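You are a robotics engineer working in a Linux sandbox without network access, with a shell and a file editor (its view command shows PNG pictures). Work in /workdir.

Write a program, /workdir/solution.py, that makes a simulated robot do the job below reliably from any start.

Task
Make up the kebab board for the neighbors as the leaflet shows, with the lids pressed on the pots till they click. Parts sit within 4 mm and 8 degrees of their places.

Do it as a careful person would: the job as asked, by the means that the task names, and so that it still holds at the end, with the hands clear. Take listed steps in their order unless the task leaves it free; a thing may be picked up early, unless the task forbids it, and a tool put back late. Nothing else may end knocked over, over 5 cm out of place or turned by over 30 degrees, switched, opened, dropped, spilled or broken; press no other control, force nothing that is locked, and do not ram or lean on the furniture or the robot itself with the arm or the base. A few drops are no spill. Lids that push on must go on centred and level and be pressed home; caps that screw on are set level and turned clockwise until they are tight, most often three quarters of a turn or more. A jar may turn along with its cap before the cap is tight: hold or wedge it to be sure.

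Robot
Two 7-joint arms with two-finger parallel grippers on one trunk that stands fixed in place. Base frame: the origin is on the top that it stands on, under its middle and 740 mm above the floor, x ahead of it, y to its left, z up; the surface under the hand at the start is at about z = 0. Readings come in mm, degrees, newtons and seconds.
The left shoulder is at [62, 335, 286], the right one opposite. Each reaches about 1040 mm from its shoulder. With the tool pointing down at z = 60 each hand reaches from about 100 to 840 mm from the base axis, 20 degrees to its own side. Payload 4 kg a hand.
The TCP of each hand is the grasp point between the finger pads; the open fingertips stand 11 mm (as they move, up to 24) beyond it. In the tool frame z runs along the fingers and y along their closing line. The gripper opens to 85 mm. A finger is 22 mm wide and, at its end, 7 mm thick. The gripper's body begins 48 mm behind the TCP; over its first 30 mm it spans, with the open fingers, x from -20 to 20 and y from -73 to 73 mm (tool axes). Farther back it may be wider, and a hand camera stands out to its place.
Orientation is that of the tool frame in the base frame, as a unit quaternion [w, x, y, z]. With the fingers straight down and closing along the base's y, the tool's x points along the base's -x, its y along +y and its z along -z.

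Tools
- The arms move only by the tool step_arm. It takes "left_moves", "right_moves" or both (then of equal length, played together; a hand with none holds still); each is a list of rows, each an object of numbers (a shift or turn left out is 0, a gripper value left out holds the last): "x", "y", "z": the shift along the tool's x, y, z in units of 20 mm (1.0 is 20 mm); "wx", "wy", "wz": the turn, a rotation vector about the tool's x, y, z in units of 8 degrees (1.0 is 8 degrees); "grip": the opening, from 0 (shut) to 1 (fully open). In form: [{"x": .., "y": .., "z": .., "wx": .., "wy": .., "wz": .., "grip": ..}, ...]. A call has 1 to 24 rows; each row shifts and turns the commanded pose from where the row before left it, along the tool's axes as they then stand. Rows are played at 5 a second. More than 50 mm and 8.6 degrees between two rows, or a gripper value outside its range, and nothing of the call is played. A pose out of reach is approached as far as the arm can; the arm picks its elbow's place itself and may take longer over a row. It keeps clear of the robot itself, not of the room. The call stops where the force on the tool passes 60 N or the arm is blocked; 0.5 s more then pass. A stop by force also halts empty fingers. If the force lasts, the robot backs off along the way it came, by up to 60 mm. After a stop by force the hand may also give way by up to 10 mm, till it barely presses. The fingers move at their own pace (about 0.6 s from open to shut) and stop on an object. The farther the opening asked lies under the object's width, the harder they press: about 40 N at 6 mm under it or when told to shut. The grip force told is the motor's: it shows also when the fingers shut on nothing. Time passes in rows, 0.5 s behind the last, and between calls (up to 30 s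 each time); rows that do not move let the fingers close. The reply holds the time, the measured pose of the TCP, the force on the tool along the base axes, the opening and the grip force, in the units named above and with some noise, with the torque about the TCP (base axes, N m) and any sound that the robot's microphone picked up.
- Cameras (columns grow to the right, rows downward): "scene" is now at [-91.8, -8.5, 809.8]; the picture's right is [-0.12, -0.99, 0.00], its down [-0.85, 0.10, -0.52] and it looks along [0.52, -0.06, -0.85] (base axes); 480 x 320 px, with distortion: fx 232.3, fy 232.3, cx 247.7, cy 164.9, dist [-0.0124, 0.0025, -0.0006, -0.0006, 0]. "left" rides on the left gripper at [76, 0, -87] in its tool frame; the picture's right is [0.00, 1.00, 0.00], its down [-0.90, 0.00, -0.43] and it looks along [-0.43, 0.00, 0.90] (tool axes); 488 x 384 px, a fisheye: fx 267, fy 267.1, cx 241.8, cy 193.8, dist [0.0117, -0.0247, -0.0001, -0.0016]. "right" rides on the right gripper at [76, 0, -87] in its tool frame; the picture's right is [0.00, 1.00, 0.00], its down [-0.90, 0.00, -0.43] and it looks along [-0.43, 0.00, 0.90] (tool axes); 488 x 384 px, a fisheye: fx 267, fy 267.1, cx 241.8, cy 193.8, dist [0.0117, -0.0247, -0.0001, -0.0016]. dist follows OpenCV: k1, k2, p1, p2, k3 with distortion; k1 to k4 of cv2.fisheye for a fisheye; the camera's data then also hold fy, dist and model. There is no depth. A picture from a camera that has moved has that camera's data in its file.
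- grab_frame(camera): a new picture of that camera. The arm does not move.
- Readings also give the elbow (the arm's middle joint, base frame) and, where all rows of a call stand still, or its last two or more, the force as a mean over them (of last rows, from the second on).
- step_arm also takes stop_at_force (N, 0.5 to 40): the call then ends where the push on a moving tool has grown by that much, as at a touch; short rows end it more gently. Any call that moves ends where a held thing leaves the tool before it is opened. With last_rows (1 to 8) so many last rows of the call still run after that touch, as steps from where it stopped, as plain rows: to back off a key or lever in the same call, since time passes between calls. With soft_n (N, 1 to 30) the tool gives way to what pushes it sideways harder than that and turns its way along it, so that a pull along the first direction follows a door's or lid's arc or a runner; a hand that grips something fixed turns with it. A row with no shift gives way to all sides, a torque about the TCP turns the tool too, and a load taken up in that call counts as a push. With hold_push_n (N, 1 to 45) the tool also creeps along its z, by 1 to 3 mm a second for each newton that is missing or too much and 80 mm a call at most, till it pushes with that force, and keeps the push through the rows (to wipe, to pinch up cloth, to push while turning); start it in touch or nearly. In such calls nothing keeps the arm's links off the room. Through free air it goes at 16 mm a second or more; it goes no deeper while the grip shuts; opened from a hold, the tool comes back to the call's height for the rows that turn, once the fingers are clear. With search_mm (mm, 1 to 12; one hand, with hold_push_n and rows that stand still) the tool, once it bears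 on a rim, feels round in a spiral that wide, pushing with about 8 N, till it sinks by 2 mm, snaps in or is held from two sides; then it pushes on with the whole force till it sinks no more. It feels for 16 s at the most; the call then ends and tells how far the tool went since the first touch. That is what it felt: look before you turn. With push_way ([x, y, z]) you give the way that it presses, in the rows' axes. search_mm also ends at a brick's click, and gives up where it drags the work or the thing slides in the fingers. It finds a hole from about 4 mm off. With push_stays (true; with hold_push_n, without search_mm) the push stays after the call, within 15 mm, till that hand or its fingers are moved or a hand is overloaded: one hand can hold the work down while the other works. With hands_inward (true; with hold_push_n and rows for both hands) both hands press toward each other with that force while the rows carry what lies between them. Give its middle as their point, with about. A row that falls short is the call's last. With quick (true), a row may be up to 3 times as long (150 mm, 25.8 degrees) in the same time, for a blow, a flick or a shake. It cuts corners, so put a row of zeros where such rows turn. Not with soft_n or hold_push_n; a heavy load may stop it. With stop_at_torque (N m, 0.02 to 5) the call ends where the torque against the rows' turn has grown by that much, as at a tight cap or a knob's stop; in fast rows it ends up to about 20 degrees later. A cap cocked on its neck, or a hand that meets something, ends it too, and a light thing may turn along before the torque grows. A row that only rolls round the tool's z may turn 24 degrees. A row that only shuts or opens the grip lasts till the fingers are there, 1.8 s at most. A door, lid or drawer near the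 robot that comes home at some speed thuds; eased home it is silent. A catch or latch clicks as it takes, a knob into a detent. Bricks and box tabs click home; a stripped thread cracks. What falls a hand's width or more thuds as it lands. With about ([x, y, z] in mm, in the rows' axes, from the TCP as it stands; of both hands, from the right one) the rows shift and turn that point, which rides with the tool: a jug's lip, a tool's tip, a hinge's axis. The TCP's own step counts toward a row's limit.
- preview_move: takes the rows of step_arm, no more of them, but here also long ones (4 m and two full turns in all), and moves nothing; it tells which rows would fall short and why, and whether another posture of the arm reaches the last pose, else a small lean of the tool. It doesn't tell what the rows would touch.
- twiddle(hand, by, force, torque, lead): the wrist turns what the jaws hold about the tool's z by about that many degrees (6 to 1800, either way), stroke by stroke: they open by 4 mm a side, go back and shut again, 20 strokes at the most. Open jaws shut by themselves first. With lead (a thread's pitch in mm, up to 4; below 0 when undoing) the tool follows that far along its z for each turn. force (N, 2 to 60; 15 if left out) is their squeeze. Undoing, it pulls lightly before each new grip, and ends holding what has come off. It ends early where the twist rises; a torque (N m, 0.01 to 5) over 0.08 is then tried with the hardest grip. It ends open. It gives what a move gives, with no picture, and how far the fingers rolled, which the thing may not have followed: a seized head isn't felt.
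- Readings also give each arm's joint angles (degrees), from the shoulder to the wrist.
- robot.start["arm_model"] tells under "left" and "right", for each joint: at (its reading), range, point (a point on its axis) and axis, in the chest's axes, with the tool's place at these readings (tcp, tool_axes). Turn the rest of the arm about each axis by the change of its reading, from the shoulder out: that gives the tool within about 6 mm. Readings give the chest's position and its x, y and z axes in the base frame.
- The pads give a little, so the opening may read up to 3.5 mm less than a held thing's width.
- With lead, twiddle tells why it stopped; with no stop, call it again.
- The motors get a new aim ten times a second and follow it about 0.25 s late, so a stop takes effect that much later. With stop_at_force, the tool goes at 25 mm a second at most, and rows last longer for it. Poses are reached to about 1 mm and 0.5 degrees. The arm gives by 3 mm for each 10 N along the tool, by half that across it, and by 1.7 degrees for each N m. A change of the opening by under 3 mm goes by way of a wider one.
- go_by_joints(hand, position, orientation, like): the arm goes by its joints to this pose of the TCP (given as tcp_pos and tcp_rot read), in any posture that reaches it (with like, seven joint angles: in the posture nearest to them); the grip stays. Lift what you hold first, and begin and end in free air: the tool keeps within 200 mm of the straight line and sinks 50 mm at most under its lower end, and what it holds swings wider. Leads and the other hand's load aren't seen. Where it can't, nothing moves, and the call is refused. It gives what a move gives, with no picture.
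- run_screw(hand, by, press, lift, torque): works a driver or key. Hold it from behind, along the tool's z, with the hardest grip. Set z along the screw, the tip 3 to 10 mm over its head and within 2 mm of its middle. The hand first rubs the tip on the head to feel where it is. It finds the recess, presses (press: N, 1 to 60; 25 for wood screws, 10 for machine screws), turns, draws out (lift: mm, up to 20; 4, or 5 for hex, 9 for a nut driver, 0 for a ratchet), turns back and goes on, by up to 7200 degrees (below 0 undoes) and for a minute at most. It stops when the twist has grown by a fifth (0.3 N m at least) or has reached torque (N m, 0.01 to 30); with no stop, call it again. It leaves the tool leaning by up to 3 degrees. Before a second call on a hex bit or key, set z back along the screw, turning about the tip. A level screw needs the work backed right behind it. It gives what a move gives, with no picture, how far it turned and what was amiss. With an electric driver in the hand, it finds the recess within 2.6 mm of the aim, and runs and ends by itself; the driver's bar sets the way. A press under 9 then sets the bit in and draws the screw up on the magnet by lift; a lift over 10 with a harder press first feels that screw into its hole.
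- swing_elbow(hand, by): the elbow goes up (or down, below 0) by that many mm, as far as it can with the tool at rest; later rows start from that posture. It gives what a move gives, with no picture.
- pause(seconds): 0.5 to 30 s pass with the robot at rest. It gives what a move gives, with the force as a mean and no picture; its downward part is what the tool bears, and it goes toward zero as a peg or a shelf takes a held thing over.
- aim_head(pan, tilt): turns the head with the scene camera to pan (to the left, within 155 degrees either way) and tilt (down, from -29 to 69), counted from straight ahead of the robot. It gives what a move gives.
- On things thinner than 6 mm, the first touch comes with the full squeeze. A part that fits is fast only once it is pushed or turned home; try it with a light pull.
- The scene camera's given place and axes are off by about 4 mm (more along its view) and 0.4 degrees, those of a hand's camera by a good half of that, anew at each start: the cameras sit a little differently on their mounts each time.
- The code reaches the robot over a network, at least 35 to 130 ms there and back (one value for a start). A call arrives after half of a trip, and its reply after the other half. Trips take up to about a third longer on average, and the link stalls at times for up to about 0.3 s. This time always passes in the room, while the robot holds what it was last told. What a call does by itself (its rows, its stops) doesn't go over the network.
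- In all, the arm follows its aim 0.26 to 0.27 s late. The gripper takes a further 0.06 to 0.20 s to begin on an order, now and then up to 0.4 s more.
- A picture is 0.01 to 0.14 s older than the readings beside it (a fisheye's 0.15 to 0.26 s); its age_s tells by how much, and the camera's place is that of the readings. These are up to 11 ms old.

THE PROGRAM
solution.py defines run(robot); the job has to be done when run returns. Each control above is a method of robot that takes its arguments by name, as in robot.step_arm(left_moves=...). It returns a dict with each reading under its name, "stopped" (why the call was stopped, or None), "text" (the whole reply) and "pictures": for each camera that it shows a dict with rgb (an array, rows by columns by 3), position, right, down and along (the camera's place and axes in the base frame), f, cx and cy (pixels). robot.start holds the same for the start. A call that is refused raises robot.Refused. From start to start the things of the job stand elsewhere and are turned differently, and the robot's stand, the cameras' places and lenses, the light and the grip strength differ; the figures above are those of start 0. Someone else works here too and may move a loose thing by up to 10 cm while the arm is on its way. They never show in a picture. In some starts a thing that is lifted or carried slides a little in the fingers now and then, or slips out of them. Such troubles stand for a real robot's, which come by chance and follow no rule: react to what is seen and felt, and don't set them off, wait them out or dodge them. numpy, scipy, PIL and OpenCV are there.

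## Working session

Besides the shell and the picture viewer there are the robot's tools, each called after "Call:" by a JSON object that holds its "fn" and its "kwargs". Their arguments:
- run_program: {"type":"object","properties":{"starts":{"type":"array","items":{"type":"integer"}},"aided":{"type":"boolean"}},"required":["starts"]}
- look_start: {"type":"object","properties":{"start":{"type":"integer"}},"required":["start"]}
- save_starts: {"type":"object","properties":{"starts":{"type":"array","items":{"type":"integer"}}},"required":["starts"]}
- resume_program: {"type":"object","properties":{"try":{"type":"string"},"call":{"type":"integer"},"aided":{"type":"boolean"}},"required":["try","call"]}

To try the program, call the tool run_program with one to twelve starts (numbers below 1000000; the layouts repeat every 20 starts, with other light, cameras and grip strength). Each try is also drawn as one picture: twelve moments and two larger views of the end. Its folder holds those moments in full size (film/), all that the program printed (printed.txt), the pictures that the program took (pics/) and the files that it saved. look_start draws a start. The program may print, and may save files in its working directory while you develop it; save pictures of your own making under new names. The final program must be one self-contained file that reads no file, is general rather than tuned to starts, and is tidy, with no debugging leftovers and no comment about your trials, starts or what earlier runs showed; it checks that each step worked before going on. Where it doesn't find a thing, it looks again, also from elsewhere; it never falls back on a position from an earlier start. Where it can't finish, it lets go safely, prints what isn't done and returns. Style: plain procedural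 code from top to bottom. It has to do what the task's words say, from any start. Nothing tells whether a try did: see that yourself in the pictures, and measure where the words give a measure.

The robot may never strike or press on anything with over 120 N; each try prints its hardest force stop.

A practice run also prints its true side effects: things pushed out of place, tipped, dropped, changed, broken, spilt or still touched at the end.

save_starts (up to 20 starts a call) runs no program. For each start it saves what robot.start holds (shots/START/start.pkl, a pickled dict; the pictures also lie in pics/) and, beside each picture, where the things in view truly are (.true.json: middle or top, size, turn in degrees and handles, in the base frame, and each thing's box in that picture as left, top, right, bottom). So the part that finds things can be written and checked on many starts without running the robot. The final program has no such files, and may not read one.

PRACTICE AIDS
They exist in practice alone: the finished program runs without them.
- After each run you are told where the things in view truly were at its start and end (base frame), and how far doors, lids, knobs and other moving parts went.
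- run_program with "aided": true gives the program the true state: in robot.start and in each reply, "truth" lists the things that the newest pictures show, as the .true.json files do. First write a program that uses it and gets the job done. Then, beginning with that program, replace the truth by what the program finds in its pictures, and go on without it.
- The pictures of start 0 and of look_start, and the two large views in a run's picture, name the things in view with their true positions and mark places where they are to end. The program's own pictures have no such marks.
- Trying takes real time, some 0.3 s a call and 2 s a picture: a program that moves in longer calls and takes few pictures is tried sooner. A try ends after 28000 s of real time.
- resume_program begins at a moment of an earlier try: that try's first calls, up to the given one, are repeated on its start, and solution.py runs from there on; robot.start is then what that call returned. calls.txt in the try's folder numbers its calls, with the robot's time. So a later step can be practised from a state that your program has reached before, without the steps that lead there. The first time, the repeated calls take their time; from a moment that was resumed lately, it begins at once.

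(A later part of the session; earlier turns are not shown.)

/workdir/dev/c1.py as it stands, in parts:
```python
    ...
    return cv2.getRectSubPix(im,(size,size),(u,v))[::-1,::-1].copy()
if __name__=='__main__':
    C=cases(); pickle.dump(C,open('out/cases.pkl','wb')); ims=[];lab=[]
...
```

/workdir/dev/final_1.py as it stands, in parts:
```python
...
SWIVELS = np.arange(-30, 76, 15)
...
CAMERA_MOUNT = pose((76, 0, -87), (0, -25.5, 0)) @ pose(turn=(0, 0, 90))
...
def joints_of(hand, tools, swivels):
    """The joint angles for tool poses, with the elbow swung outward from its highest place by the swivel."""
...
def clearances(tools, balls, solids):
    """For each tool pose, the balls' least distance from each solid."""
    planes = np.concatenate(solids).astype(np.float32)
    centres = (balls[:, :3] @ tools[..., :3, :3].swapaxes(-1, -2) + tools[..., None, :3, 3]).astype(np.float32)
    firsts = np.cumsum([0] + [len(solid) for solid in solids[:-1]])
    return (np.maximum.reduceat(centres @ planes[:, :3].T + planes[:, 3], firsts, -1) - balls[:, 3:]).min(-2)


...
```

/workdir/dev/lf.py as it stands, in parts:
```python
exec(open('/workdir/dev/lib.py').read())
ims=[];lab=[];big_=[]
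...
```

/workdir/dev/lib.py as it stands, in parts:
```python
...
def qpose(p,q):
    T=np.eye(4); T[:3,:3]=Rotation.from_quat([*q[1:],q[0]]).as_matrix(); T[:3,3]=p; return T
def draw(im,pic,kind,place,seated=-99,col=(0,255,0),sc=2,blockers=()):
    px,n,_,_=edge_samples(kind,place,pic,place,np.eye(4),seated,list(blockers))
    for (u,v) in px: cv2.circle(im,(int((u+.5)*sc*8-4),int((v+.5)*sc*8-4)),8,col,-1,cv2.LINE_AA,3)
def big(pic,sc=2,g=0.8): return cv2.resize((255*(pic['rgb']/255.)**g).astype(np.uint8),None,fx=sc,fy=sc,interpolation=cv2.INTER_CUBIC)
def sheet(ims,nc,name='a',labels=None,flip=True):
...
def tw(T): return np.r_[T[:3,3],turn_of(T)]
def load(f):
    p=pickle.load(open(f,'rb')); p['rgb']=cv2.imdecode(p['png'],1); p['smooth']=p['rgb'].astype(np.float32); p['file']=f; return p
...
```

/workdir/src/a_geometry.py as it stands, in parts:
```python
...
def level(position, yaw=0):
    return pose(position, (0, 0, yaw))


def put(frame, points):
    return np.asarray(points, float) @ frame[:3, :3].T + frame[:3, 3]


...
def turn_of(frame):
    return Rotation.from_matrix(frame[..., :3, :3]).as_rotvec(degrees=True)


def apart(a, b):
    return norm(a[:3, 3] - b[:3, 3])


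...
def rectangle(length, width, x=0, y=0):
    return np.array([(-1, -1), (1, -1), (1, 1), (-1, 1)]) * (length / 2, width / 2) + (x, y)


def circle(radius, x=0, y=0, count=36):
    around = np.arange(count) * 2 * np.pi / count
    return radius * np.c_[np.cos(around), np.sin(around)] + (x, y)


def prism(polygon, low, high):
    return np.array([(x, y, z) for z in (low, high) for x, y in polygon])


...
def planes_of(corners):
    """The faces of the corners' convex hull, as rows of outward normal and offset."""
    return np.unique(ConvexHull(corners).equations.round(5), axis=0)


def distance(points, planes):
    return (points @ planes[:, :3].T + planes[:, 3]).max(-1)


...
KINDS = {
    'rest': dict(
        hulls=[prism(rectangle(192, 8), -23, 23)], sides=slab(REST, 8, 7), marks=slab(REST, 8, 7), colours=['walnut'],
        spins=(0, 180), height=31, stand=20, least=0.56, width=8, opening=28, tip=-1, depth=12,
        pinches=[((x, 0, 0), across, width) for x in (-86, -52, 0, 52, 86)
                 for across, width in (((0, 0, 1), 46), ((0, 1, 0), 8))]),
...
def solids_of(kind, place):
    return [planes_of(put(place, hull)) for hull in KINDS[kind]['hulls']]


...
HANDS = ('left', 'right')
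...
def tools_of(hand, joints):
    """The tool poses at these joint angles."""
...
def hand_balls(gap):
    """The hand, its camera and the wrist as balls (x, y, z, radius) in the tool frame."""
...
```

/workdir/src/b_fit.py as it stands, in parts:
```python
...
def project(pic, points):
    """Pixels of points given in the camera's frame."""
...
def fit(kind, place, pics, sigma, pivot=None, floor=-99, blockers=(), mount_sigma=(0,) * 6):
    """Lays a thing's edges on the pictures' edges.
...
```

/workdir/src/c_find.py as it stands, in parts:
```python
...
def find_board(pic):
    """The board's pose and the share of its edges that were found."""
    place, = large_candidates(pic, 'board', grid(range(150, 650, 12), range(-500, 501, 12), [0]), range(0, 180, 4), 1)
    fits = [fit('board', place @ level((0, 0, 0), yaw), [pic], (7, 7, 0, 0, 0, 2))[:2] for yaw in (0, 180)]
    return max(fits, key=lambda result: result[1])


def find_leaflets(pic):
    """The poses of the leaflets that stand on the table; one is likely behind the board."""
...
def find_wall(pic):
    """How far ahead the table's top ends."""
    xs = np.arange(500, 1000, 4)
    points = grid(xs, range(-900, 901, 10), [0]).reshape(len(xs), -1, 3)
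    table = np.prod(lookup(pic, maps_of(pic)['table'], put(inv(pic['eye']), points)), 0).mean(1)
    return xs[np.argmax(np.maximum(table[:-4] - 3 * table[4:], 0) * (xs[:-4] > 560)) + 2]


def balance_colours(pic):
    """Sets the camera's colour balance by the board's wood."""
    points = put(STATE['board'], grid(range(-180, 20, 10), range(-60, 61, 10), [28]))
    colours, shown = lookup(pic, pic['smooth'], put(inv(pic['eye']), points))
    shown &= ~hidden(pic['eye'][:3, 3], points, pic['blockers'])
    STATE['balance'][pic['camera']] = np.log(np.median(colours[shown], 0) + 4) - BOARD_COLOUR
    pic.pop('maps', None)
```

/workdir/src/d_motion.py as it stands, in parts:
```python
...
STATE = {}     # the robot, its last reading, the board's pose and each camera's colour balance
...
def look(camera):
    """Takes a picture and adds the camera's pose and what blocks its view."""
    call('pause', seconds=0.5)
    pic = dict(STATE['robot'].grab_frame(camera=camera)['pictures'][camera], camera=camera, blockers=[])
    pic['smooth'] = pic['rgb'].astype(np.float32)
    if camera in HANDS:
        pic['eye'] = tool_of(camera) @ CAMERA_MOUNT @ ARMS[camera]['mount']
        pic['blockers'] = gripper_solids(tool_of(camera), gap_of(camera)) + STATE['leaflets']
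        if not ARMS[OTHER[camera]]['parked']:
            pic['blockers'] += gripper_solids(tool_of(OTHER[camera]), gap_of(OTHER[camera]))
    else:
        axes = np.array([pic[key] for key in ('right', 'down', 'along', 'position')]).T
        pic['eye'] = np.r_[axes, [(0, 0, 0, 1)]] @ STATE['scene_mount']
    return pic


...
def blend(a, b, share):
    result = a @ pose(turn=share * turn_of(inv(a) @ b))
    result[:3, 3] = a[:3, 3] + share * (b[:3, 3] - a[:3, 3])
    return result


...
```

View /workdir/out/s61b.png

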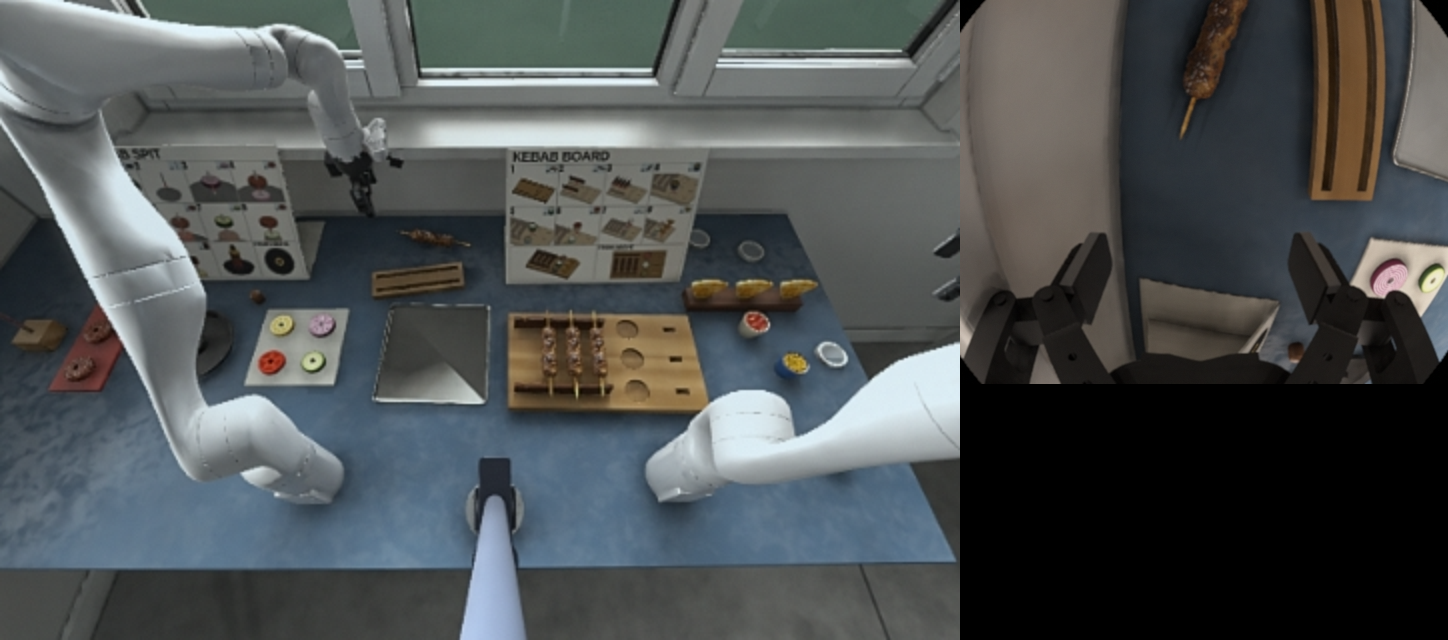

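```bash
cd /workdir; cat > dev/s61.py <<'EOF'
exec(open('/workdir/dev/lib.py').read())
def rp(f):
    p=json.load(open(f+'.json')); p['rgb']=cv2.imread(f+'.png')[:,:,::-1].copy(); p['smooth']=p['rgb'].astype(np.float32)
    p['camera']=f.split('_')[-1]; p['blockers']=[]; p.setdefault('model','pinhole')
    p['eye']=np.r_[np.array([p[k] for k in('right','down','along','position')]).T,[(0,0,0,1)]]; return p
if __name__=='__main__':
    STATE.update(balance={},wall=800,leaflets=[])
    pic=rp('/workdir/runs/022_start61/pics/010_scene')
    STATE['board']=level((293,-230,0),-91); balance_colours(pic)
    m=fit('board',STATE['board'],[pic],(0,)*6,mount_sigma=(4,4,6,.5,.5,.4)); print(tw(m[3]),m[1])
    pic['eye']=pic['eye']@m[3]
    STATE['wall']=find_wall(pic); print('wall',STATE['wall']); L=find_leaflets(pic); print([tw(l) for l in L])
    w=STATE['wall']; ims=[]
    def line(im,p,a,b,col,sc):
        P=put(inv(p['eye']),np.linspace(a,b,200)); px=project(p,P)
        for (u,v),z in zip(px,P[:,2]):
            if z>0: cv2.circle(im,(int((u+.5)*sc),int((v+.5)*sc)),0,col,-1)
    for p in (pic,rp('/workdir/runs/023_start61/pics/249_left')):
        im=big(p,2,.7)
        line(im,p,(w,-900,0),(w,900,0),(255,0,0),2)
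        for z,c in((200,(0,255,0)),(240,(255,255,0))): line(im,p,(w-55,-900,z),(w-55,900,z),c,2)
        for l in L:
            H=put(l,KINDS['leaflet']['hulls'][0])
            for i in range(6):
                for j in range(i): line(im,p,H[i],H[j],(0,255,255),2)
        ims.append(im)
    sheet(ims,2,'a',flip=False)
    tool=qpose([622.2,269.2,172.9],[-0.043,0.737,-0.672,0.065]); B=hand_balls(85); C=put(tool,B[:,:3])
    sill=planes_of(prism(rectangle(110,3000,w),200,240))
    d=distance(C,sill)-B[:,3]; print('sill',d.min(),C[d.argmin()],B[d.argmin()])
    for l in L: print('leaflet',(distance(C,solids_of('leaflet',l)[0])-B[:,3]).min())
    print('model joints tool',tw(tools_of('left',np.array([-18.2,42.4,-43.2,82.6,33.8,58.5,53.7]))))
EOF
python3 dev/s61.py
```

```text
[ 1.56 -0.96  3.71 -0.03  0.14 -0.09] 0.8188138393719485
wall 732
[array([ 506.02, -236.15,    0.  ,    0.  ,    0.  ,   -0.07]), array([518.06, 660.46,   0.  ,   0.  ,   0.  ,   0.6 ])]
sill -8.723049238279941 [671.72 269.57 224.21] [  6.  -56.5 -43.1  14. ]
leaflet 192.14900360083413
leaflet 127.30937637963206
model joints tool [ 629.37  269.52  167.52 -129.02  117.72  -11.48]
```

View /workdir/out/a.png

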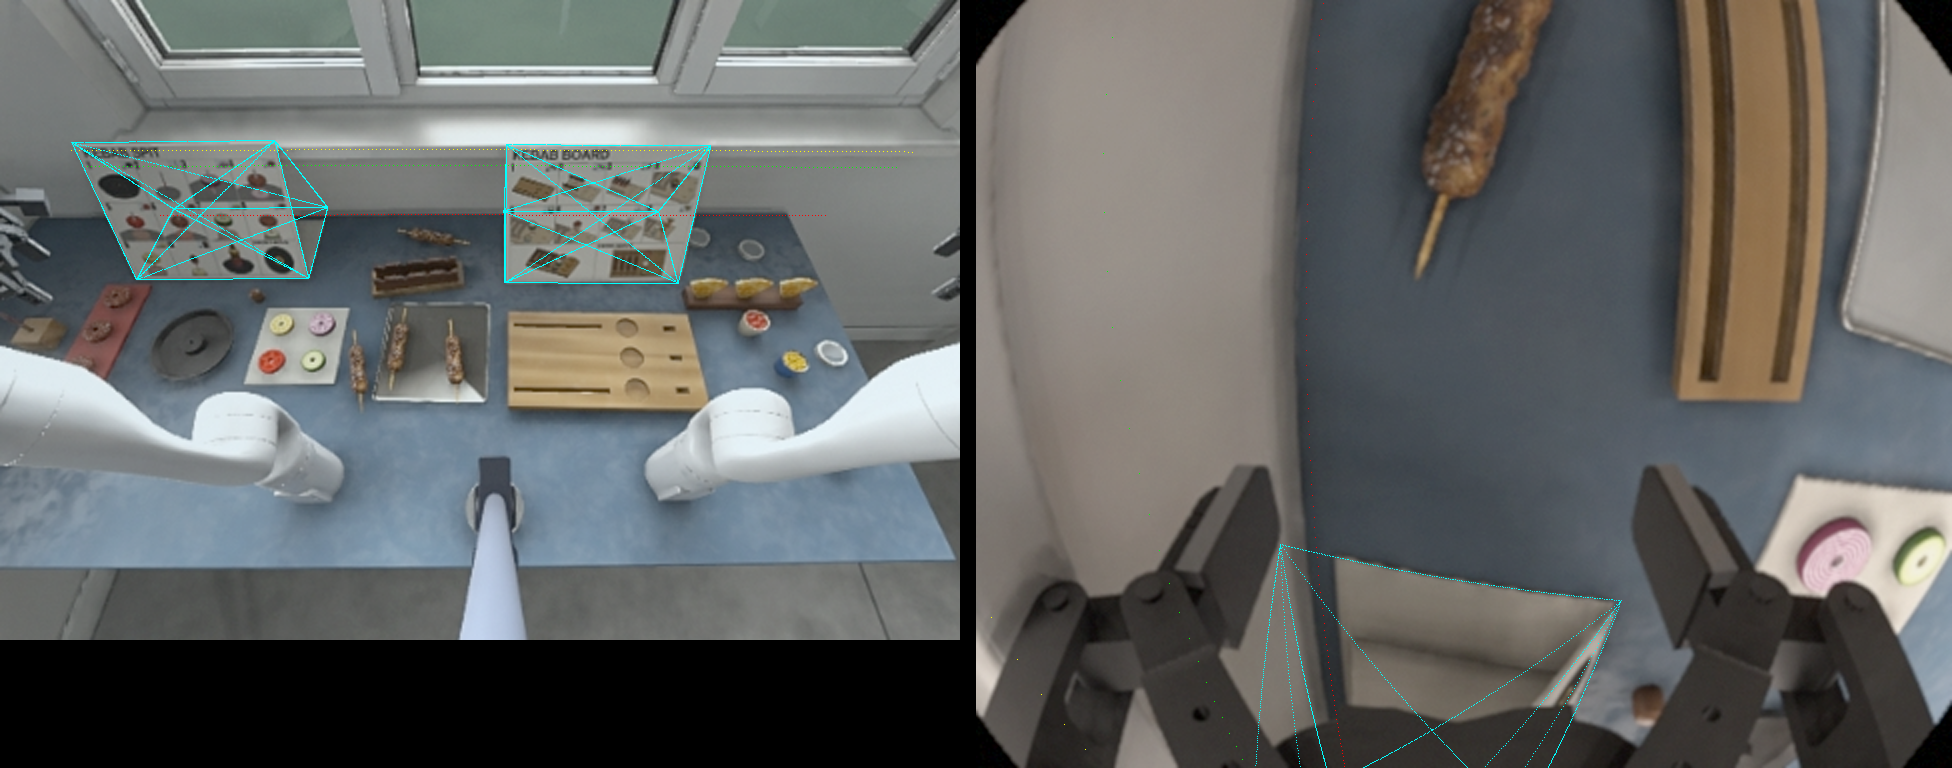

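```bash
cd /workdir; cat > solution.py <<'EOF'
def run(robot):
    print(robot.start['text'])
EOF
```

```text
(no output)
```

Call:
{"fn": "resume_program", "kwargs": {"try": "022_start61", "call": 210}}

```text
start 61: the program ran to its end; ended at 414 s after 0 calls; force stops 0; side effects: none; picture: runs/024_start61/film.png
truly, at the start (base frame, mm): serving board middle [293.0, -230.0, 14.0], turned -91.0 degrees; skewer rest middle [492.0, 179.0, 31.0], turned -82.0 degrees; skewer rest middle [532.0, 184.0, 31.0], turned -82.0 degrees; lamb kebab middle [326.0, 207.0, 17.0], turned -4.0 degrees; lamb kebab middle [276.0, 288.0, 13.0], turned 14.0 degrees; lamb kebab middle [295.0, 86.0, 17.0], turned 7.0 degrees; lamb kebab middle [644.0, 157.0, 13.0], turned -104.0 degrees; rice pot middle [275.0, -623.0, 21.0], turned -90.0 degrees; toasted pita middle [451.0, -476.0, 47.0], turned -90.0 degrees; tzatziki pot middle [102.0, -650.0, 21.0], turned -59.0 degrees; toasted pita middle [450.0, -576.0, 47.0], turned -90.0 degrees; harissa pot middle [374.0, -574.0, 21.0], turned 93.0 degrees; toasted pita middle [450.0, -676.0, 47.0], turned -90.0 degrees; pot lid middle [602.0, -653.0, 5.0], turned 101.0 degrees; pot lid middle [309.0, -737.0, 5.0], turned 41.0 degrees; pot lid middle [644.0, -526.0, 5.0], turned 46.0 degrees
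truly, at the end (base frame, mm): serving board middle [293.0, -230.0, 14.0], turned -91.0 degrees; skewer rest middle [371.0, -140.0, 39.0], turned -91.0 degrees; skewer rest middle [220.0, -135.0, 39.0], turned 89.0 degrees; lamb kebab middle [294.0, -212.0, 56.0], turned -2.0 degrees; lamb kebab middle [296.0, -112.0, 56.0], turned -2.0 degrees; lamb kebab middle [296.0, -162.0, 56.0], turned -2.0 degrees; lamb kebab middle [644.0, 157.0, 13.0], turned -104.0 degrees; rice pot middle [275.0, -623.0, 21.0], turned -90.0 degrees; toasted pita middle [451.0, -476.0, 47.0], turned -90.0 degrees; tzatziki pot middle [102.0, -650.0, 21.0], turned -59.0 degrees; toasted pita middle [450.0, -576.0, 47.0], turned -90.0 degrees; harissa pot middle [374.0, -574.0, 21.0], turned 93.0 degrees; toasted pita middle [450.0, -676.0, 47.0], turned -90.0 degrees; pot lid middle [602.0, -653.0, 5.0], turned 101.0 degrees; pot lid middle [309.0, -737.0, 5.0], turned 41.0 degrees; pot lid middle [644.0, -526.0, 5.0], turned 46.0 degrees
t: 414.2
left_tcp_pos: [279.9, 660.4, 336.0]
left_tcp_rot: [0.0, 0.965, 0.261, 0.001]
left_ft_force: [-0.6, 0.0, 0.5]
left_torque: [0.03, -0.02, 0.0]
left_finger_gap: 85.2
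left_grip_force: 0.1
left_joint angles: [-101.5, 23.2, -66.2, 86.3, 21.3, 84.1, 4.6]
left_elbow: [19.2, 486.4, 675.0]
right_tcp_pos: [280.1, -660.5, 336.3]
right_tcp_rot: [-0.002, -0.5, 0.866, 0.0]
right_ft_force: [-1.0, -0.1, 0.2]
right_torque: [-0.02, -0.01, 0.05]
right_finger_gap: 85.3
right_grip_force: 0.1
right_joint angles: [-100.5, 22.8, -64.7, 86.2, 20.8, 84.1, -84.6]
right_elbow: [23.9, -484.4, 673.1]
chest position: [-0.2, 0.0, 285.8]
chest axes: [[1.0, 0.0, 0.0], [0.0, 1.0, 0.0], [0.0, 0.0, 1.0]]
head pan, tilt: [-0.1, 59.9]
```

```bash
cd /workdir; cp dev/final_1.py solution.py; cat dev/build.sh dev/ed.py dev/rec.py dev/log.py dev/drop.py; ls src dev
```

```text
#!/bin/bash
cd /workdir; cat src/[a-z]_*.py "$@" > solution.py; python3 -m py_compile solution.py && wc -l solution.py
def sub(f,a,b):
    s=open('/workdir/src/'+f).read(); assert s.count(a)==1,(f,a,s.count(a)); open('/workdir/src/'+f,'w').write(s.replace(a,b))
A,B,C,D,E='a_geometry.py','b_fit.py','c_find.py','d_motion.py','e_job.py'


# ---------------------------------------------------------------- development harness
import pickle, time, traceback
np.set_printoptions(precision=1, suppress=True, linewidth=200)
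NAMES={'serving board':'board','skewer rest':'rest','lamb kebab':'kebab','rice pot':'rice','tzatziki pot':'tzatziki','harissa pot':'harissa','pot lid':'lid','toasted pita':'pita','leaflet':'leaflet'}
DEV=dict(n=0,calls=0,truth=None,log=[],t0=time.time())
def tpose(t):
    c=list(t['centre'])
    if t['name']=='serving board': c[2]=0
    return level(c,t.get('yaw',0))
def tw(T): return np.r_[T[:3,3],turn_of(T)]
def say(*a):
    with open('log.txt','a') as f: print('[%d t%.0f p%d]'%(DEV['calls'],STATE['reading']['t'],DEV['n']),*a,file=f)
def stack(): return [f.name for f in traceback.extract_stack() if f.name in globals() and f.name not in('stack','look','call','run')]
class Proxy:
    def __init__(s,robot): s._r=robot; s.start=robot.start; s.Refused=robot.Refused; DEV['truth']=robot.start.get('truth')
    def __getattr__(s,name):
        def f(**k):
            try: r=getattr(s._r,name)(**k)
            except s.Refused as e: say('REFUSED',name,e,{a:b for a,b in k.items() if 'moves' not in a}); raise
            DEV['calls']+=1
            if 'truth' in r: DEV['truth']=r['truth']
            if name!='grab_frame':
                ex=[l for l in r['text'].split('\n') if not l.startswith(('t:','left_','right_','chest','head','left joints allow','right joints allow'))]
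                DEV['log'].append(dict(n=DEV['calls'],name=name,stack=stack(),keys=[x for x in k],ex=ex,r={a:b for a,b in r.items() if a not in('pictures','text')}))
                ex=[e for e in ex if e and 'changed by as much as was asked' not in e]
                if ex: say('/'.join(stack()[3:7]),'!!',*ex)
            return r
        return f
_look=look
def look(camera):
    pic=_look(camera)
    d={k:v for k,v in pic.items() if k not in('smooth','rgb')}
    d.update(png=cv2.imencode('.png',pic['rgb'])[1],truth=DEV['truth'],stack=stack(),call=DEV['calls'],t=STATE['reading']['t'],things=[{k:v for k,v in t.items() if k!='pics'} for t in THINGS],board=STATE.get('board'),step=DEV.get('step'),case=DEV.get('case'),held={h:ARMS[h]['load'] and {k:v for k,v in ARMS[h]['load'].items() if k!='pics'} for h in HANDS},wall=STATE['wall'],leaflets=STATE['leaflets'],room=list(ROOM),white=STATE.get('balance'),
             tool=tool_of(camera) if camera in HANDS else None,gap=gap_of(camera) if camera in HANDS else None)
    pickle.dump(d,open('p%03d.pkl'%DEV['n'],'wb')); pic['truth']=DEV['truth']; DEV['n']+=1
    return pic
def coordinates(hand,T): return np.r_[T[:3,3],np.degrees(np.arctan2(-T[1,0],-T[0,0])),angle(T[:3,2],np.array([0,0,-1.]))],posture(hand).astype(int)
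_route=route
def route(hand,goal,sw,seed):
    t0=time.process_time(); r=_route(hand,goal,sw,seed)
    if seed or len(r)!=1 and len(r)!=2: say('  route',hand,'seed',seed,'stops',len(r),'cpu %.1f'%(time.process_time()-t0),goal[:3,3])
    return r
def harness(job,robot):
    try: job(Proxy(robot))
    except Exception:
        print(traceback.format_exc()); say(traceback.format_exc())
    say('end; cpu %.0f wall %.0f'%(time.process_time(),time.time()-DEV['t0']))
    pickle.dump(DEV['log'],open('calls.pkl','wb'))
def wrap(name,before=None,after=None):
    f=globals()[name]
    def g(*a,**k):
        if before: before(*a,**k)
        r=f(*a,**k)
        if after: after(r,*a,**k)
        return r
    globals()[name]=g
def att(P): return '%s t%.0f y%.0f'%(P[:3,3].round(),angle(P[:3,2],np.array([0,0,1.])),np.degrees(np.arctan2(P[1,0],P[0,0])))
def tell(t): return '%s%s %s e%.2f c%.2f'%(t['kind'],'(F)' if t['fallen'] else '',att(t['pose']),t['edges'],t['colours'])
def after_fit(r,kind,place,pics,*a,**k):
    st=[x for x in stack() if x not in('fit','after_fit')]
    if st and st[-1] in('refit','measure','sits','calibrate','hand_over'):
        ts=[t for t in (pics[-1].get('truth') or []) if NAMES.get(t['name'])==kind]; x=''
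        if ts:
            t=min(ts,key=lambda t:apart(tpose(t),r[0])); x='err %s tilt %.0f/%d'%(r[0][:3,3]-tpose(t)[:3,3],angle(r[0][:3,2],np.array([0,0,1.])),t['tilt'])
        say('  fit',st[-1],kind,'n%d q %.2f v %.2f'%(len(pics),*r[1:3]),'moved',tw(inv(place)@r[0]),x)
wrap('fit',None,after_fit)
wrap('do_step',lambda s:(DEV.update(step=s),say('STEP',s,STEPS[s][0])))
wrap('pick',None,lambda r,s:say(' pick ->',r and (r,'gap',gap_of(r),*coordinates(r,tool_of(r)))))
wrap('grasp',None,lambda r,t,w:say('  grasp ->',r,'gap',gap_of(w['hand'])))
wrap('deliver',None,lambda r,h,s:say(' deliver ->',r,'gap',gap_of(h),*coordinates(h,tool_of(h))))
wrap('lower',None,lambda r,h,s,_,a:say('  lower early %.1f'%r,'aside',a,'gap',gap_of(h),'F',STATE['reading'][h+'_ft_force']))
wrap('choose',None,lambda r,s:say('  choose',tell(r[0]),'cost %.0f'%r[1]['cost'],r[1]['hand'],'lean %.0f'%angle((r[0]['pose']@r[1]['grip'])[:3,2],np.array([0,0,-1.])),'w',r[1]['width'],'RELAY' if 'relay' in r[1] else ''))
wrap('feel',None,lambda r,h,w,*a,**k:'lower' in stack() or say('  feel free' if r else '  feel touch',np.array(w,float),'at',tool_of(h)[:3,3],'F',STATE['reading'][h+'_ft_force']))
wrap('search',lambda k,n:say(' SEARCH',k,n),lambda r,k,n:say(' search done; missing',missing(k)))
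wrap('identify',None,lambda r,k,s,p:say('  IDENTIFY',k,s,len(p),'->',[tell(t) for t in waiting(k) if t.get('pics') is p]))
wrap('detect',None,lambda r,p,k,*a,**kw:stack()[-2 if stack()[-1]=='detect' else -1] in('search','identify') and say('    detect',len(p),[tell(t) for t in r[:3]]))
wrap('scan',None,lambda r,p,k:say('  scan missing',{x:missing(x) for x in PARTS if missing(x)}))
wrap('survey',None,lambda r:say('SURVEY',*['\n    '+tell(t) for t in THINGS]))
wrap('sits',None,lambda r,s,p:r or say('  NOT SITTING',s))
wrap('let_go',lambda h:ARMS[h]['load'] and say(' LET GO' if holds(h) else ' LOST',h,ARMS[h]['load']['kind'],tool_of(h)[:3,3]))
wrap('hand_over',lambda g,w:say(' HAND OVER',g['hand']),lambda r,g,w:say(' handed ->',r))
wrap('drag',lambda t:say(' DRAG',tell(t)),lambda r,t:say(' dragged to',r))
wrap('plan_meeting',None,lambda r,*a:'hand_over' in stack() and say('  meeting cost %.0f'%r['cost']))
wrap('locate_board',lambda:say(' locate board'))
_job=run
def run(robot): harness(_job,robot)
_pick2=pick
def pick(step):
    hand=_pick2(step)
    rng=DEV.setdefault('rng',np.random.default_rng(int(abs(STATE['reading']['t'])*1000)))
    done=DEV.setdefault('dropped',set())
    if hand and holds(hand) and step not in done:
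        done.add(step)
        if rng.random()<DROP.get(STEPS[step][0],0.5):
            a=tool_of(hand); b=seat_of(step)[:3,3]; share=max(rng.random()-0.5,0)**2*3
            if share>0.05: fly(hand,pose((b-a[:3,3])*(share,share,0)+(0,0,rng.uniform(0,40)))@a)
            if holds(hand):
                g=tool_of(hand); ang=rng.uniform(0,6.28); way=np.array([np.cos(ang),np.sin(ang),0])*rng.uniform(1,9)
                tv=np.cross(way,(0,0,1))/norm(way)*rng.uniform(0,5); ps=[]
                for i in range(1,5):
                    p=pose(turn=tv*i)@g; p[:3,3]=g[:3,3]+way*i; ps.append(p)
                play_open(hand,ps); set_gap(hand,0); say(' DROPPED',STEPS[step][0])
    return hand
DROP=dict(rest=0.35,kebab=0.2,rice=0.4,tzatziki=0.4,harissa=0.4,lid=0.4,pita=0.5)
_identify=identify
def identify(k,s,p):
    _identify(k,s,p)
    for t in {tuple(t['centre']):t for q in p for t in q['truth'] or [] if NAMES.get(t['name'])==k and norm(np.array(t['centre'][:2])-s[:2])<100}.values(): say('    truth',t['centre'],'t',t['tilt'],'y',t['yaw'])
_do2=do_step
def do_step(step):
    if step in DEV.setdefault('gave',set()): return
    try: _do2(step)
    except Exception as e:
        DEV['gave'].add(step); say('GAVE UP',step,traceback.format_exc()[-300:])
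        for h in HANDS: let_go(h)

def play_open(hand,ps):
    rows=[]
    for a,b in zip([ARMS[hand]['aim'],*ps],ps):
        st=inv(a)@b; rows.append(dict(zip(('x','y','z','wx','wy','wz'),np.r_[st[:3,3]/20,turn_of(st)/8].tolist()),grip=1.0))
    ARMS[hand]['aim']=tool_of(hand) if call('step_arm',**{hand+'_moves':rows})['stopped'] else ps[-1]
dev:
aided.py
base.py
build.sh
c1.py
c2.py
calib0.py
cam.py
chk.py
col.py
collect.py
drop.py
e1.py
e2.py
e3.py
e4.py
ed.py
ends.py
ends021.txt
ends022.txt
err.py
f1.py
f2.py
final_1.py
g1.py
h1.py
h2.py
id.py
ik.py
j.py
k1.py
k2.py
k3.py
k4.py
kb.py
kb2.py
kb3.py
lf.py
lf2.py
lf3.py
lf4.py
lib.py
log.py
m1.py
m2.py
m3.py
mg.py
mkresume.py
odd.py
p1.py
r1.py
rec.py
resume_state.py
s1.py
s2.py
s3.py
s61.py
sheet.py
show.py
sp.py
sp2.py
src_v1
src_v2
src_v3
src_v4
stat.py
t1.py
t2.py
t3.py
t4.py
t5.py
t6.py
t7.py
tr.py
v1.py
v2.py
v3.py
x1.py
x2.py

src:
a_geometry.py
b_fit.py
c_find.py
d_motion.py
e_job.py
```

```bash
cd /workdir; cmp solution.py dev/final_1.py && echo same; cat > dev/s61b.py <<'EOF'
__name__='x'; exec(open('/workdir/dev/s61.py').read())
w=732; sill=planes_of(prism(rectangle(110,3000,w),200,240)); wall=np.array([(-1.0,0,0,w)])
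L=[solids_of('leaflet',level(p))[0] for p in((506,-236,0),(518,660,0))]
goal=rp('/workdir/runs/022_start61/pics/252_left')['eye']@inv(CAMERA_MOUNT); print('goal',tw(goal))
start=np.array([-101.5,23.2,-66.2,86.3,21.3,84.1,4.6]); stop=np.array([-18.2,42.4,-43.2,82.6,33.8,58.5,53.7])
B=hand_balls(85)
print('goal room sill/wall/leaflets',clearances(goal[None],B,[sill,wall]+L))
for sw in SWIVELS:
    end=joints_of('left',goal,sw); share=(stop-start)@(end-start)/((end-start)@(end-start))
    print(sw,end.round(),'share %.2f'%share,'off line %.1f'%norm(start+share*(end-start)-stop))
    T=tools_of('left',np.linspace(start,end,14)); c=clearances(T,B,[sill,wall]+L)
    print('    sill',c[:,0].round(),'leaflet',c[:,3].min().round())
EOF
python3 dev/s61b.py
```

```text
same
goal [ 626.86  162.12  137.12 -107.74  137.51   -9.96]
goal room sill/wall/leaflets [[-10.87  41.39  83.3  228.92]]
-30 [ 39.  47.  41.  80. -35.  58. 112.] share 0.42 off line 52.2
    sill [285. 242. 202. 166. 124.  89.  59.  36.  19.   9.   5.   3.  -6. -11.] leaflet 10.0
-15 [ 29.  43.  22.  80. -18.  53. 101.] share 0.50 off line 44.8
    sill [285. 241. 201. 163. 121.  84.  57.  41.  26.  12.  -0.  -4. -10. -11.] leaflet 10.0
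0 [17. 41.  0. 80.  0. 51. 87.] share 0.61 off line 34.1
    sill [285. 242. 201. 164. 121.  93.  77.  62.  42.  18.   1. -10. -12. -11.] leaflet 9.0
15 [  5.  43. -22.  80.  19.  53.  73.] share 0.74 off line 18.9
    sill [285. 243. 203. 167. 124. 105.  90.  72.  40.  15.  -3. -14. -16. -11.] leaflet 14.0
30 [ -5.  47. -41.  80.  36.  58.  62.] share 0.87 off line 4.2
    sill [285. 245. 206. 171. 128. 109.  94.  73.  41.  14.  -5. -16. -18. -11.] leaflet 9.0
45 [-12.  53. -58.  80.  51.  66.  53.] share 0.91 off line 25.1
    sill [285. 246. 209. 174. 131. 108.  92.  77.  43.  16.  -4. -15. -18. -11.] leaflet 8.0
60 [-16.  60. -73.  80.  63.  75.  46.] share 0.85 off line 46.2
    sill [285. 247. 211. 176. 134. 105.  89.  74.  46.  18.  -2. -14. -18. -11.] leaflet 9.0
75 [-18.  68. -86.  80.  74.  85.  42.] share 0.72 off line 62.7
    sill [285. 248. 212. 177. 135. 100.  85.  69.  48.  20.  -0. -12. -17. -11.] leaflet 9.0
```

```bash
cd /workdir; cat > dev/room.py <<'EOF'
exec(open('/workdir/dev/lib.py').read())
# least modelled room to the furniture along every recorded motion of a logged run
def T(r,h): return qpose(r[h+'_tcp_pos'],r[h+'_tcp_rot'])
LIM=float(sys.argv[2]) if len(sys.argv)>2 else 15
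for d in sorted(glob.glob(f'/workdir/runs/{sys.argv[1]}_*')):
    calls=pickle.load(open(d+'/calls.pkl','rb')); p=pickle.load(open(sorted(glob.glob(d+'/p[0-9]*.pkl'))[-1],'rb'))
    names=['table','foot','bracket','mast','baseL','shL','baseR','shR','wall','sill']+['leaflet']*len(p['leaflets'])
    solids=p['room'][:10]+p['leaflets']; out={}
    for a,b in zip(calls,calls[1:]):
        for h in HANDS:
            A,B=T(a['r'],h),T(b['r'],h)
            if apart(A,B)<3 and norm(turn_of(inv(A)@B))<3: continue
            if b['name']=='go_by_joints':
                tools=tools_of(h,np.linspace(a['r'][h+'_joint angles'],b['r'][h+'_joint angles'],40))
                tools[:,:3,3]+=np.linspace(A[:3,3]-tools[0,:3,3],B[:3,3]-tools[-1,:3,3],40)
            else: tools=np.array([blend(A,B,s) for s in np.linspace(0,1,12)])
            c=clearances(tools,hand_balls(b['r'][h+'_finger_gap']),solids)[:,1:]
            if c.min()<LIM:
                k=(b['name'][:2]+('G' if 'stop_at_force' in b['keys'] else ''),names[1+c.min(0).argmin()],'/'.join(dict.fromkeys(x for x in b['stack'] if x in('pick','grasp','deliver','peek','view','release','park','drag','calibrate','hand_over','review','search'))))
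                out[k]=min(out.get(k,(99,0)),(round(float(c.min())),b['n']))
    print(d[-11:],'wall',p['wall'],*['\n     %s %s %s: %d (call %d)'%(*k,*v) for k,v in sorted(out.items(),key=lambda kv:kv[1])])
EOF
python3 dev/room.py 019; python3 dev/room.py 020
cat > dev/sills.py <<'EOF'
__name__='x'; exec(open('/workdir/dev/s61.py').read())
ims=[];lab=[]
for d in sorted(glob.glob('/workdir/runs/02[12]_*'),key=lambda d:int(d[-2:]))[:20]:
    f=sorted(glob.glob(d+'/pics/*scene.png'))[1][:-4]; pic=rp(f); STATE.update(balance={},wall=800,leaflets=[])
    STATE['board']=find_board(pic)[0]; balance_colours(pic); w=find_wall(pic); im=big(pic,2,.7)
    for x,z,c in((w,0,(255,0,0)),(w-55,200,(0,255,0)),(w-55,240,(255,255,0))):
        for u,v in project(pic,put(inv(pic['eye']),np.linspace((x,-900,z),(x,900,z),120))): cv2.circle(im,(int(u*2+1),int(v*2+1)),0,c,-1)
    ims.append(im[70:240,100:860]); lab.append('%s wall %d'%(d[-2:],w))
sheet(ims,2,'a',lab,False)
EOF
python3 dev/sills.py
```

```text
019_start28 wall 728 
     go leaflet deliver: 14 (call 430)
019_start29 wall 720 
     go leaflet pick: -10 (call 86) 
     go sill search/view: -6 (call 101) 
     go sill pick: -6 (call 116) 
     stG sill pick/grasp: -2 (call 120) 
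     st sill pick: -2 (call 127) 
     go leaflet deliver: -2 (call 128) 
     st sill pick/grasp: 0 (call 93) 
     st shR pick: 12 (call 425) 
     go shR deliver: 12 (call 426) 
     stG shR pick/grasp: 13 (call 422)
019_start30 wall 732 
     st shR pick: 9 (call 289) 
     stG leaflet pick/grasp: 11 (call 89) 
     go shR pick: 11 (call 278) 
     go shR deliver: 11 (call 290) 
     stG shR pick/grasp: 13 (call 282) 
     st leaflet pick: 14 (call 91)
019_start31 wall 732 
     go leaflet pick: 0 (call 91) 
     go leaflet deliver: 15 (call 75)
019_start32 wall 724 
     st shR pick: 13 (call 312) 
     go shR view: 14 (call 47) 
     go shR deliver: 14 (call 396)
019_start33 wall 736 
     go leaflet pick: 10 (call 280) 
     go shL view: 14 (call 42) 
     go sill pick: 15 (call 87) 
     st sill pick: 15 (call 98)
019_start34 wall 684 
     st sill pick: 0 (call 306) 
     stG sill pick/grasp: 3 (call 304) 
     st sill pick/grasp: 12 (call 303) 
     st shR pick: 12 (call 421) 
     go shR deliver: 12 (call 422) 
     go sill deliver: 14 (call 308) 
     go shR pick: 15 (call 382)
019_start35 wall 728 
     stG leaflet pick/grasp: 10 (call 84) 
     st leaflet pick: 14 (call 91)
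019_start36 wall 728 
     st shR pick: 9 (call 339) 
     go shR deliver: 11 (call 340) 
     go leaflet pick: 13 (call 328) 
     stG shR pick/grasp: 15 (call 332)
019_start37 wall 732 
     st shR pick: 5 (call 449) 
     go shR deliver: 5 (call 450) 
     stG shR pick/grasp: 12 (call 442)
019_start38 wall 676 
     go sill view: 12 (call 36) 
     go shR pick: 12 (call 220) 
     stG shR pick/grasp: 13 (call 224) 
     go sill pick: 13 (call 306)
019_start39 wall 732 
     go sill pick/search/view: 4 (call 115) 
     go sill pick: 7 (call 112) 
     st shR pick: 11 (call 457) 
     go shR pick/view: 13 (call 352) 
     go shR pick: 13 (call 355) 
     stG shR pick/grasp: 13 (call 454) 
     go shR view: 15 (call 46)
020_start40 wall 720 
     go shR search/view: -8 (call 633) 
     go leaflet search/view/park: -1 (call 358) 
     go sill search/view: 5 (call 555) 
     st shR pick: 9 (call 624) 
     stG sill pick/grasp: 11 (call 512) 
     st sill pick/grasp: 11 (call 515) 
     stG shR pick/grasp: 11 (call 620) 
     st sill pick: 12 (call 550) 
     go leaflet deliver: 13 (call 520) 
     go shR pick: 13 (call 643) 
     st sill pick/peek: 14 (call 61) 
     go shL search/view: 14 (call 177) 
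     go sill pick: 14 (call 508)
020_start41 wall 728 
     go sill search/view: 0 (call 723) 
     st sill pick: 2 (call 342) 
     go shR view: 2 (call 445) 
     go shR pick/park: 2 (call 448) 
     go leaflet search/view: 3 (call 726) 
     go sill pick: 7 (call 331) 
     stG sill pick/grasp: 8 (call 335) 
     go leaflet pick: 8 (call 705) 
     go sill deliver: 11 (call 343) 
     st sill pick/grasp: 11 (call 712) 
     st leaflet pick: 14 (call 717)
020_start42 wall 732 
     go leaflet pick: 1 (call 340) 
     st leaflet pick: 5 (call 236) 
     stG leaflet pick/grasp: 6 (call 234) 
     go mast pick: 8 (call 426) 
     st sill pick: 9 (call 351) 
     stG sill pick/grasp: 12 (call 344) 
     stG bracket pick/grasp: 12 (call 434) 
     st bracket pick: 12 (call 436) 
     go shL view: 13 (call 272) 
     go sill deliver: 13 (call 352) 
     go mast search/view: 14 (call 423)
020_start43 wall 676 
     go leaflet view: 7 (call 34) 
     go sill view: 11 (call 37) 
     st sill pick: 11 (call 100) 
     go sill pick: 14 (call 85) 
     st sill pick/peek: 14 (call 88) 
     stG sill pick/grasp: 14 (call 93) 
     st shR pick: 14 (call 275) 
     go shR search/view: 14 (call 281)
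020_start44 wall 688 
     go leaflet search/view: 1 (call 583) 
     go leaflet pick: 3 (call 54) 
     go sill search/view: 8 (call 580) 
     st sill pick/peek: 12 (call 57) 
     st sill pick: 14 (call 69) 
     go sill deliver: 14 (call 70)
020_start45 wall 672 
     go leaflet pick: 6 (call 381) 
     go shR search/view: 7 (call 270) 
     go sill search/view: 7 (call 409) 
     go leaflet search/view: 7 (call 410) 
     go sill view: 8 (call 35) 
     st shR pick: 10 (call 484) 
     stG shR pick/grasp: 12 (call 481) 
     go shR search/view/park: 13 (call 273) 
     st shR pick/grasp: 13 (call 480)
020_start46 wall 728 
     st shR pick: 4 (call 351) 
     go leaflet pick: 4 (call 429) 
     stG shR pick/grasp: 8 (call 349) 
     go leaflet deliver: 8 (call 441) 
     st shR pick/grasp: 11 (call 348)
020_start47 wall 724 
     st shR pick: -9 (call 426) 
     go shR search/view: -9 (call 431) 
     go sill search/view: -2 (call 611) 
     st sill pick: 2 (call 601) 
     stG sill pick/grasp: 8 (call 629) 
     go shR pick: 9 (call 414) 
     stG shR pick/grasp: 9 (call 452) 
     go shR deliver: 9 (call 460) 
     st sill pick/grasp: 11 (call 628)
```

View /workdir/out/a.png

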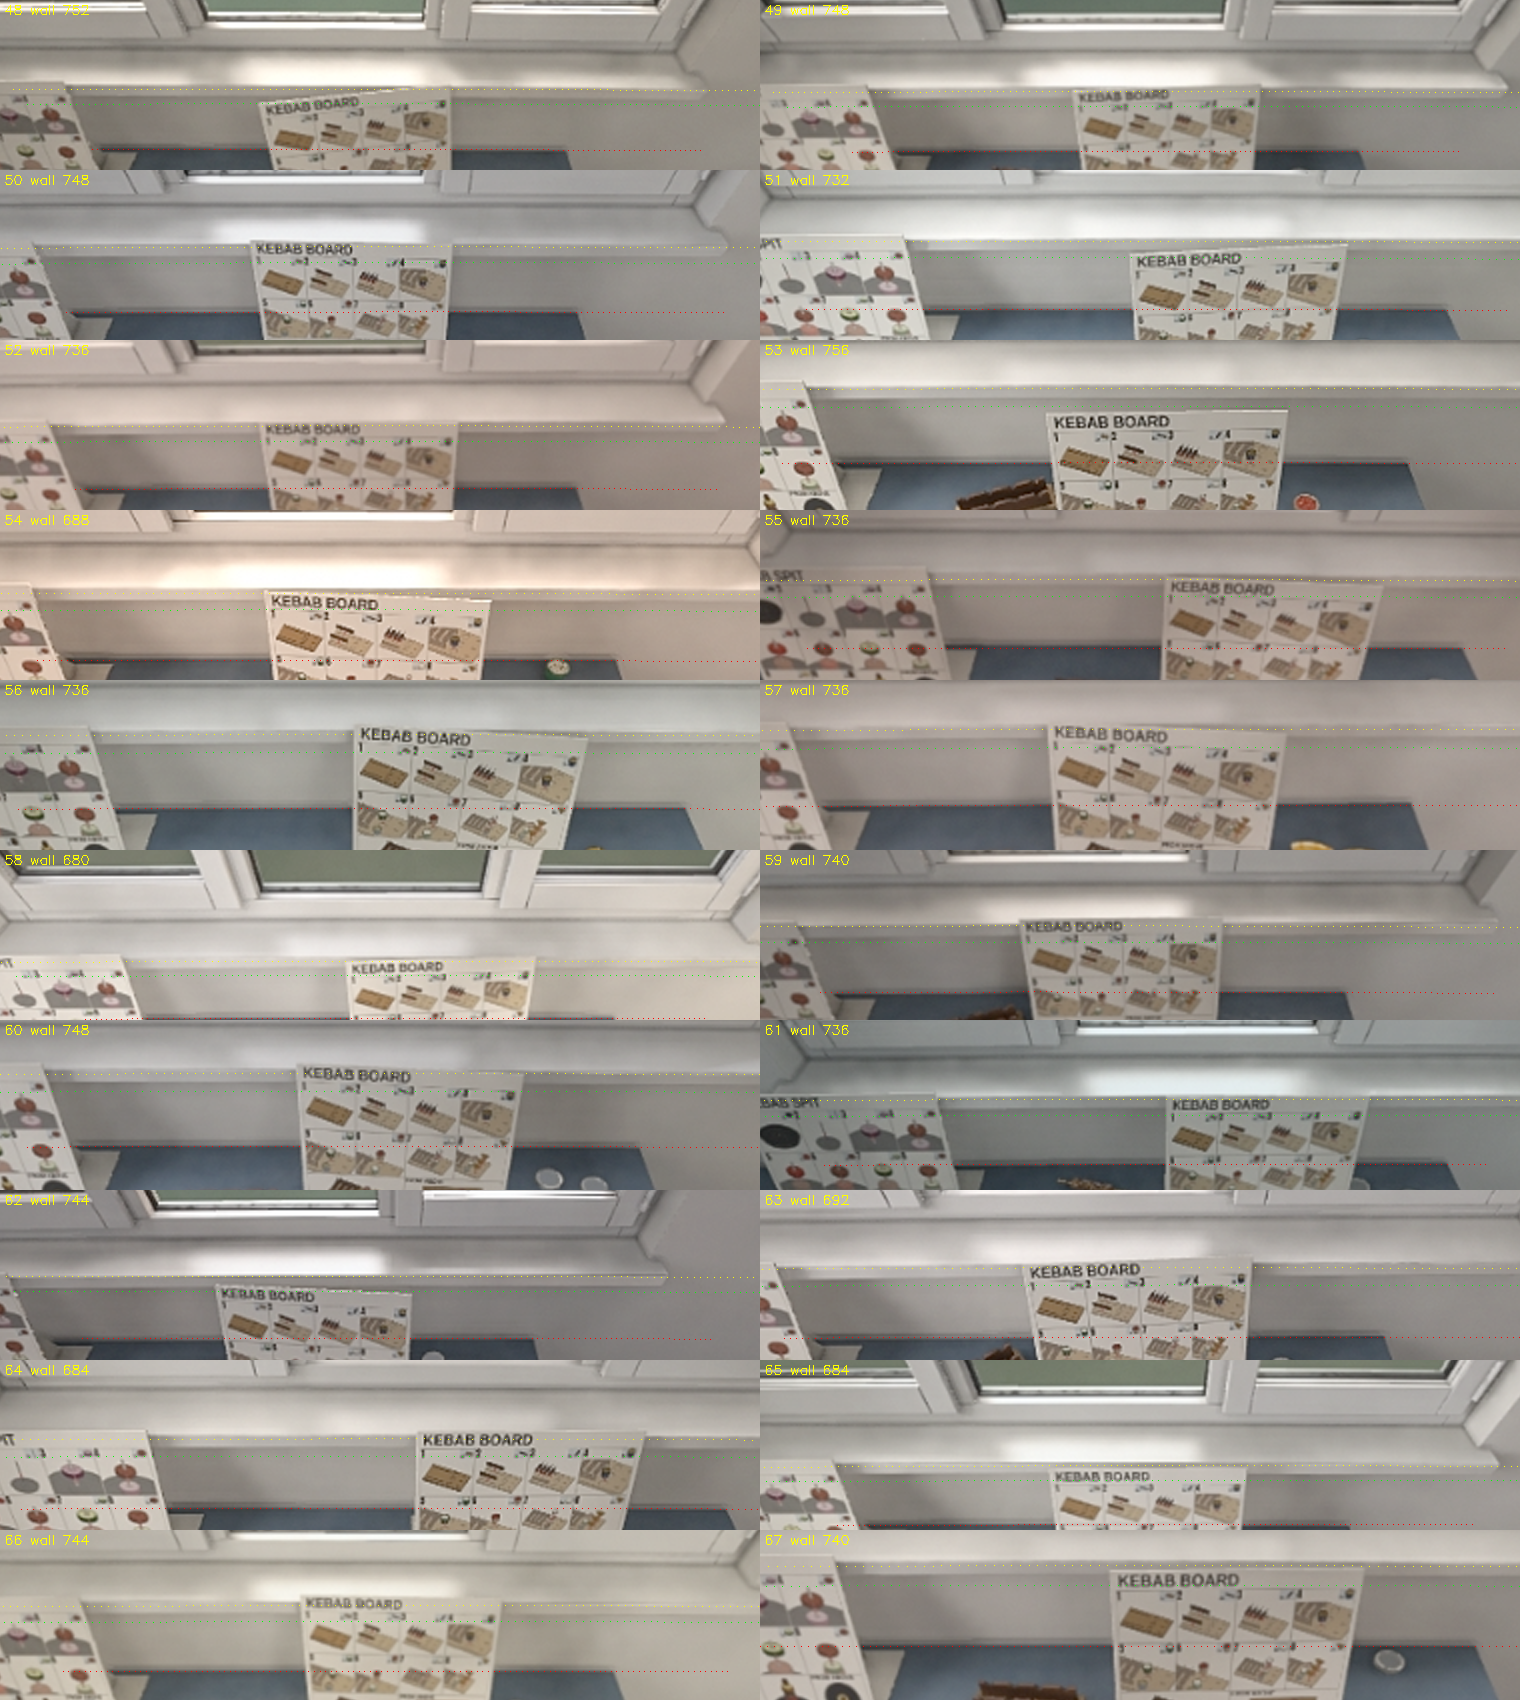

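```bash
cd /workdir; cat > dev/seq.py <<'EOF'
import glob,sys,re
# the calls of a run as letters: g flight, s rows, L look; one group for each flight
for d in sorted(glob.glob(f'/workdir/runs/{sys.argv[1]}')):
    rows=[l.split() for l in open(d+'/calls.txt')]
    s=''.join({'go_by_joints':'g','step_arm':'s','pause':'p','grab_frame':'L','aim_head':'h'}[r[3]] for r in rows)
    out=[]; 
    for m in re.finditer(r'g+([^g]*)',s): out.append((m.start()+1,m.group(1).replace('pL','L')))
    usual={'L','hL','','LsLsssLsssss','LssLsssss','LsLsssssssL','LsLssssssssL','LsLsssLssssss'}
    from collections import Counter
    print(d[-11:],len(out),[(n,t) for n,t in out if Counter(x for _,x in out)[t]<3 and t not in usual])
EOF
python3 dev/seq.py '02[12]_*'
```

```text
021_start48 60 [(415, 'LssLss')]
021_start49 52 []
021_start50 58 [(225, 'LssLssssssss')]
021_start51 54 []
021_start52 53 []
021_start53 52 []
021_start54 60 []
021_start55 55 [(335, 'LssLss')]
021_start56 52 []
021_start57 52 []
021_start58 52 [(71, 'LsLsssss')]
021_start59 56 []
022_start60 53 []
022_start61 58 [(71, 'LsLsssss'), (210, 'p'), (298, 'LssLss')]
022_start62 57 [(344, 'LssLss')]
022_start63 51 []
022_start64 56 [(253, 'LssLss')]
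022_start65 59 [(374, 'LssLssssssss')]
022_start66 52 []
022_start67 53 []
022_start68 52 []
022_start69 53 []
022_start70 57 [(287, 'LssLss')]
022_start71 53 []
```

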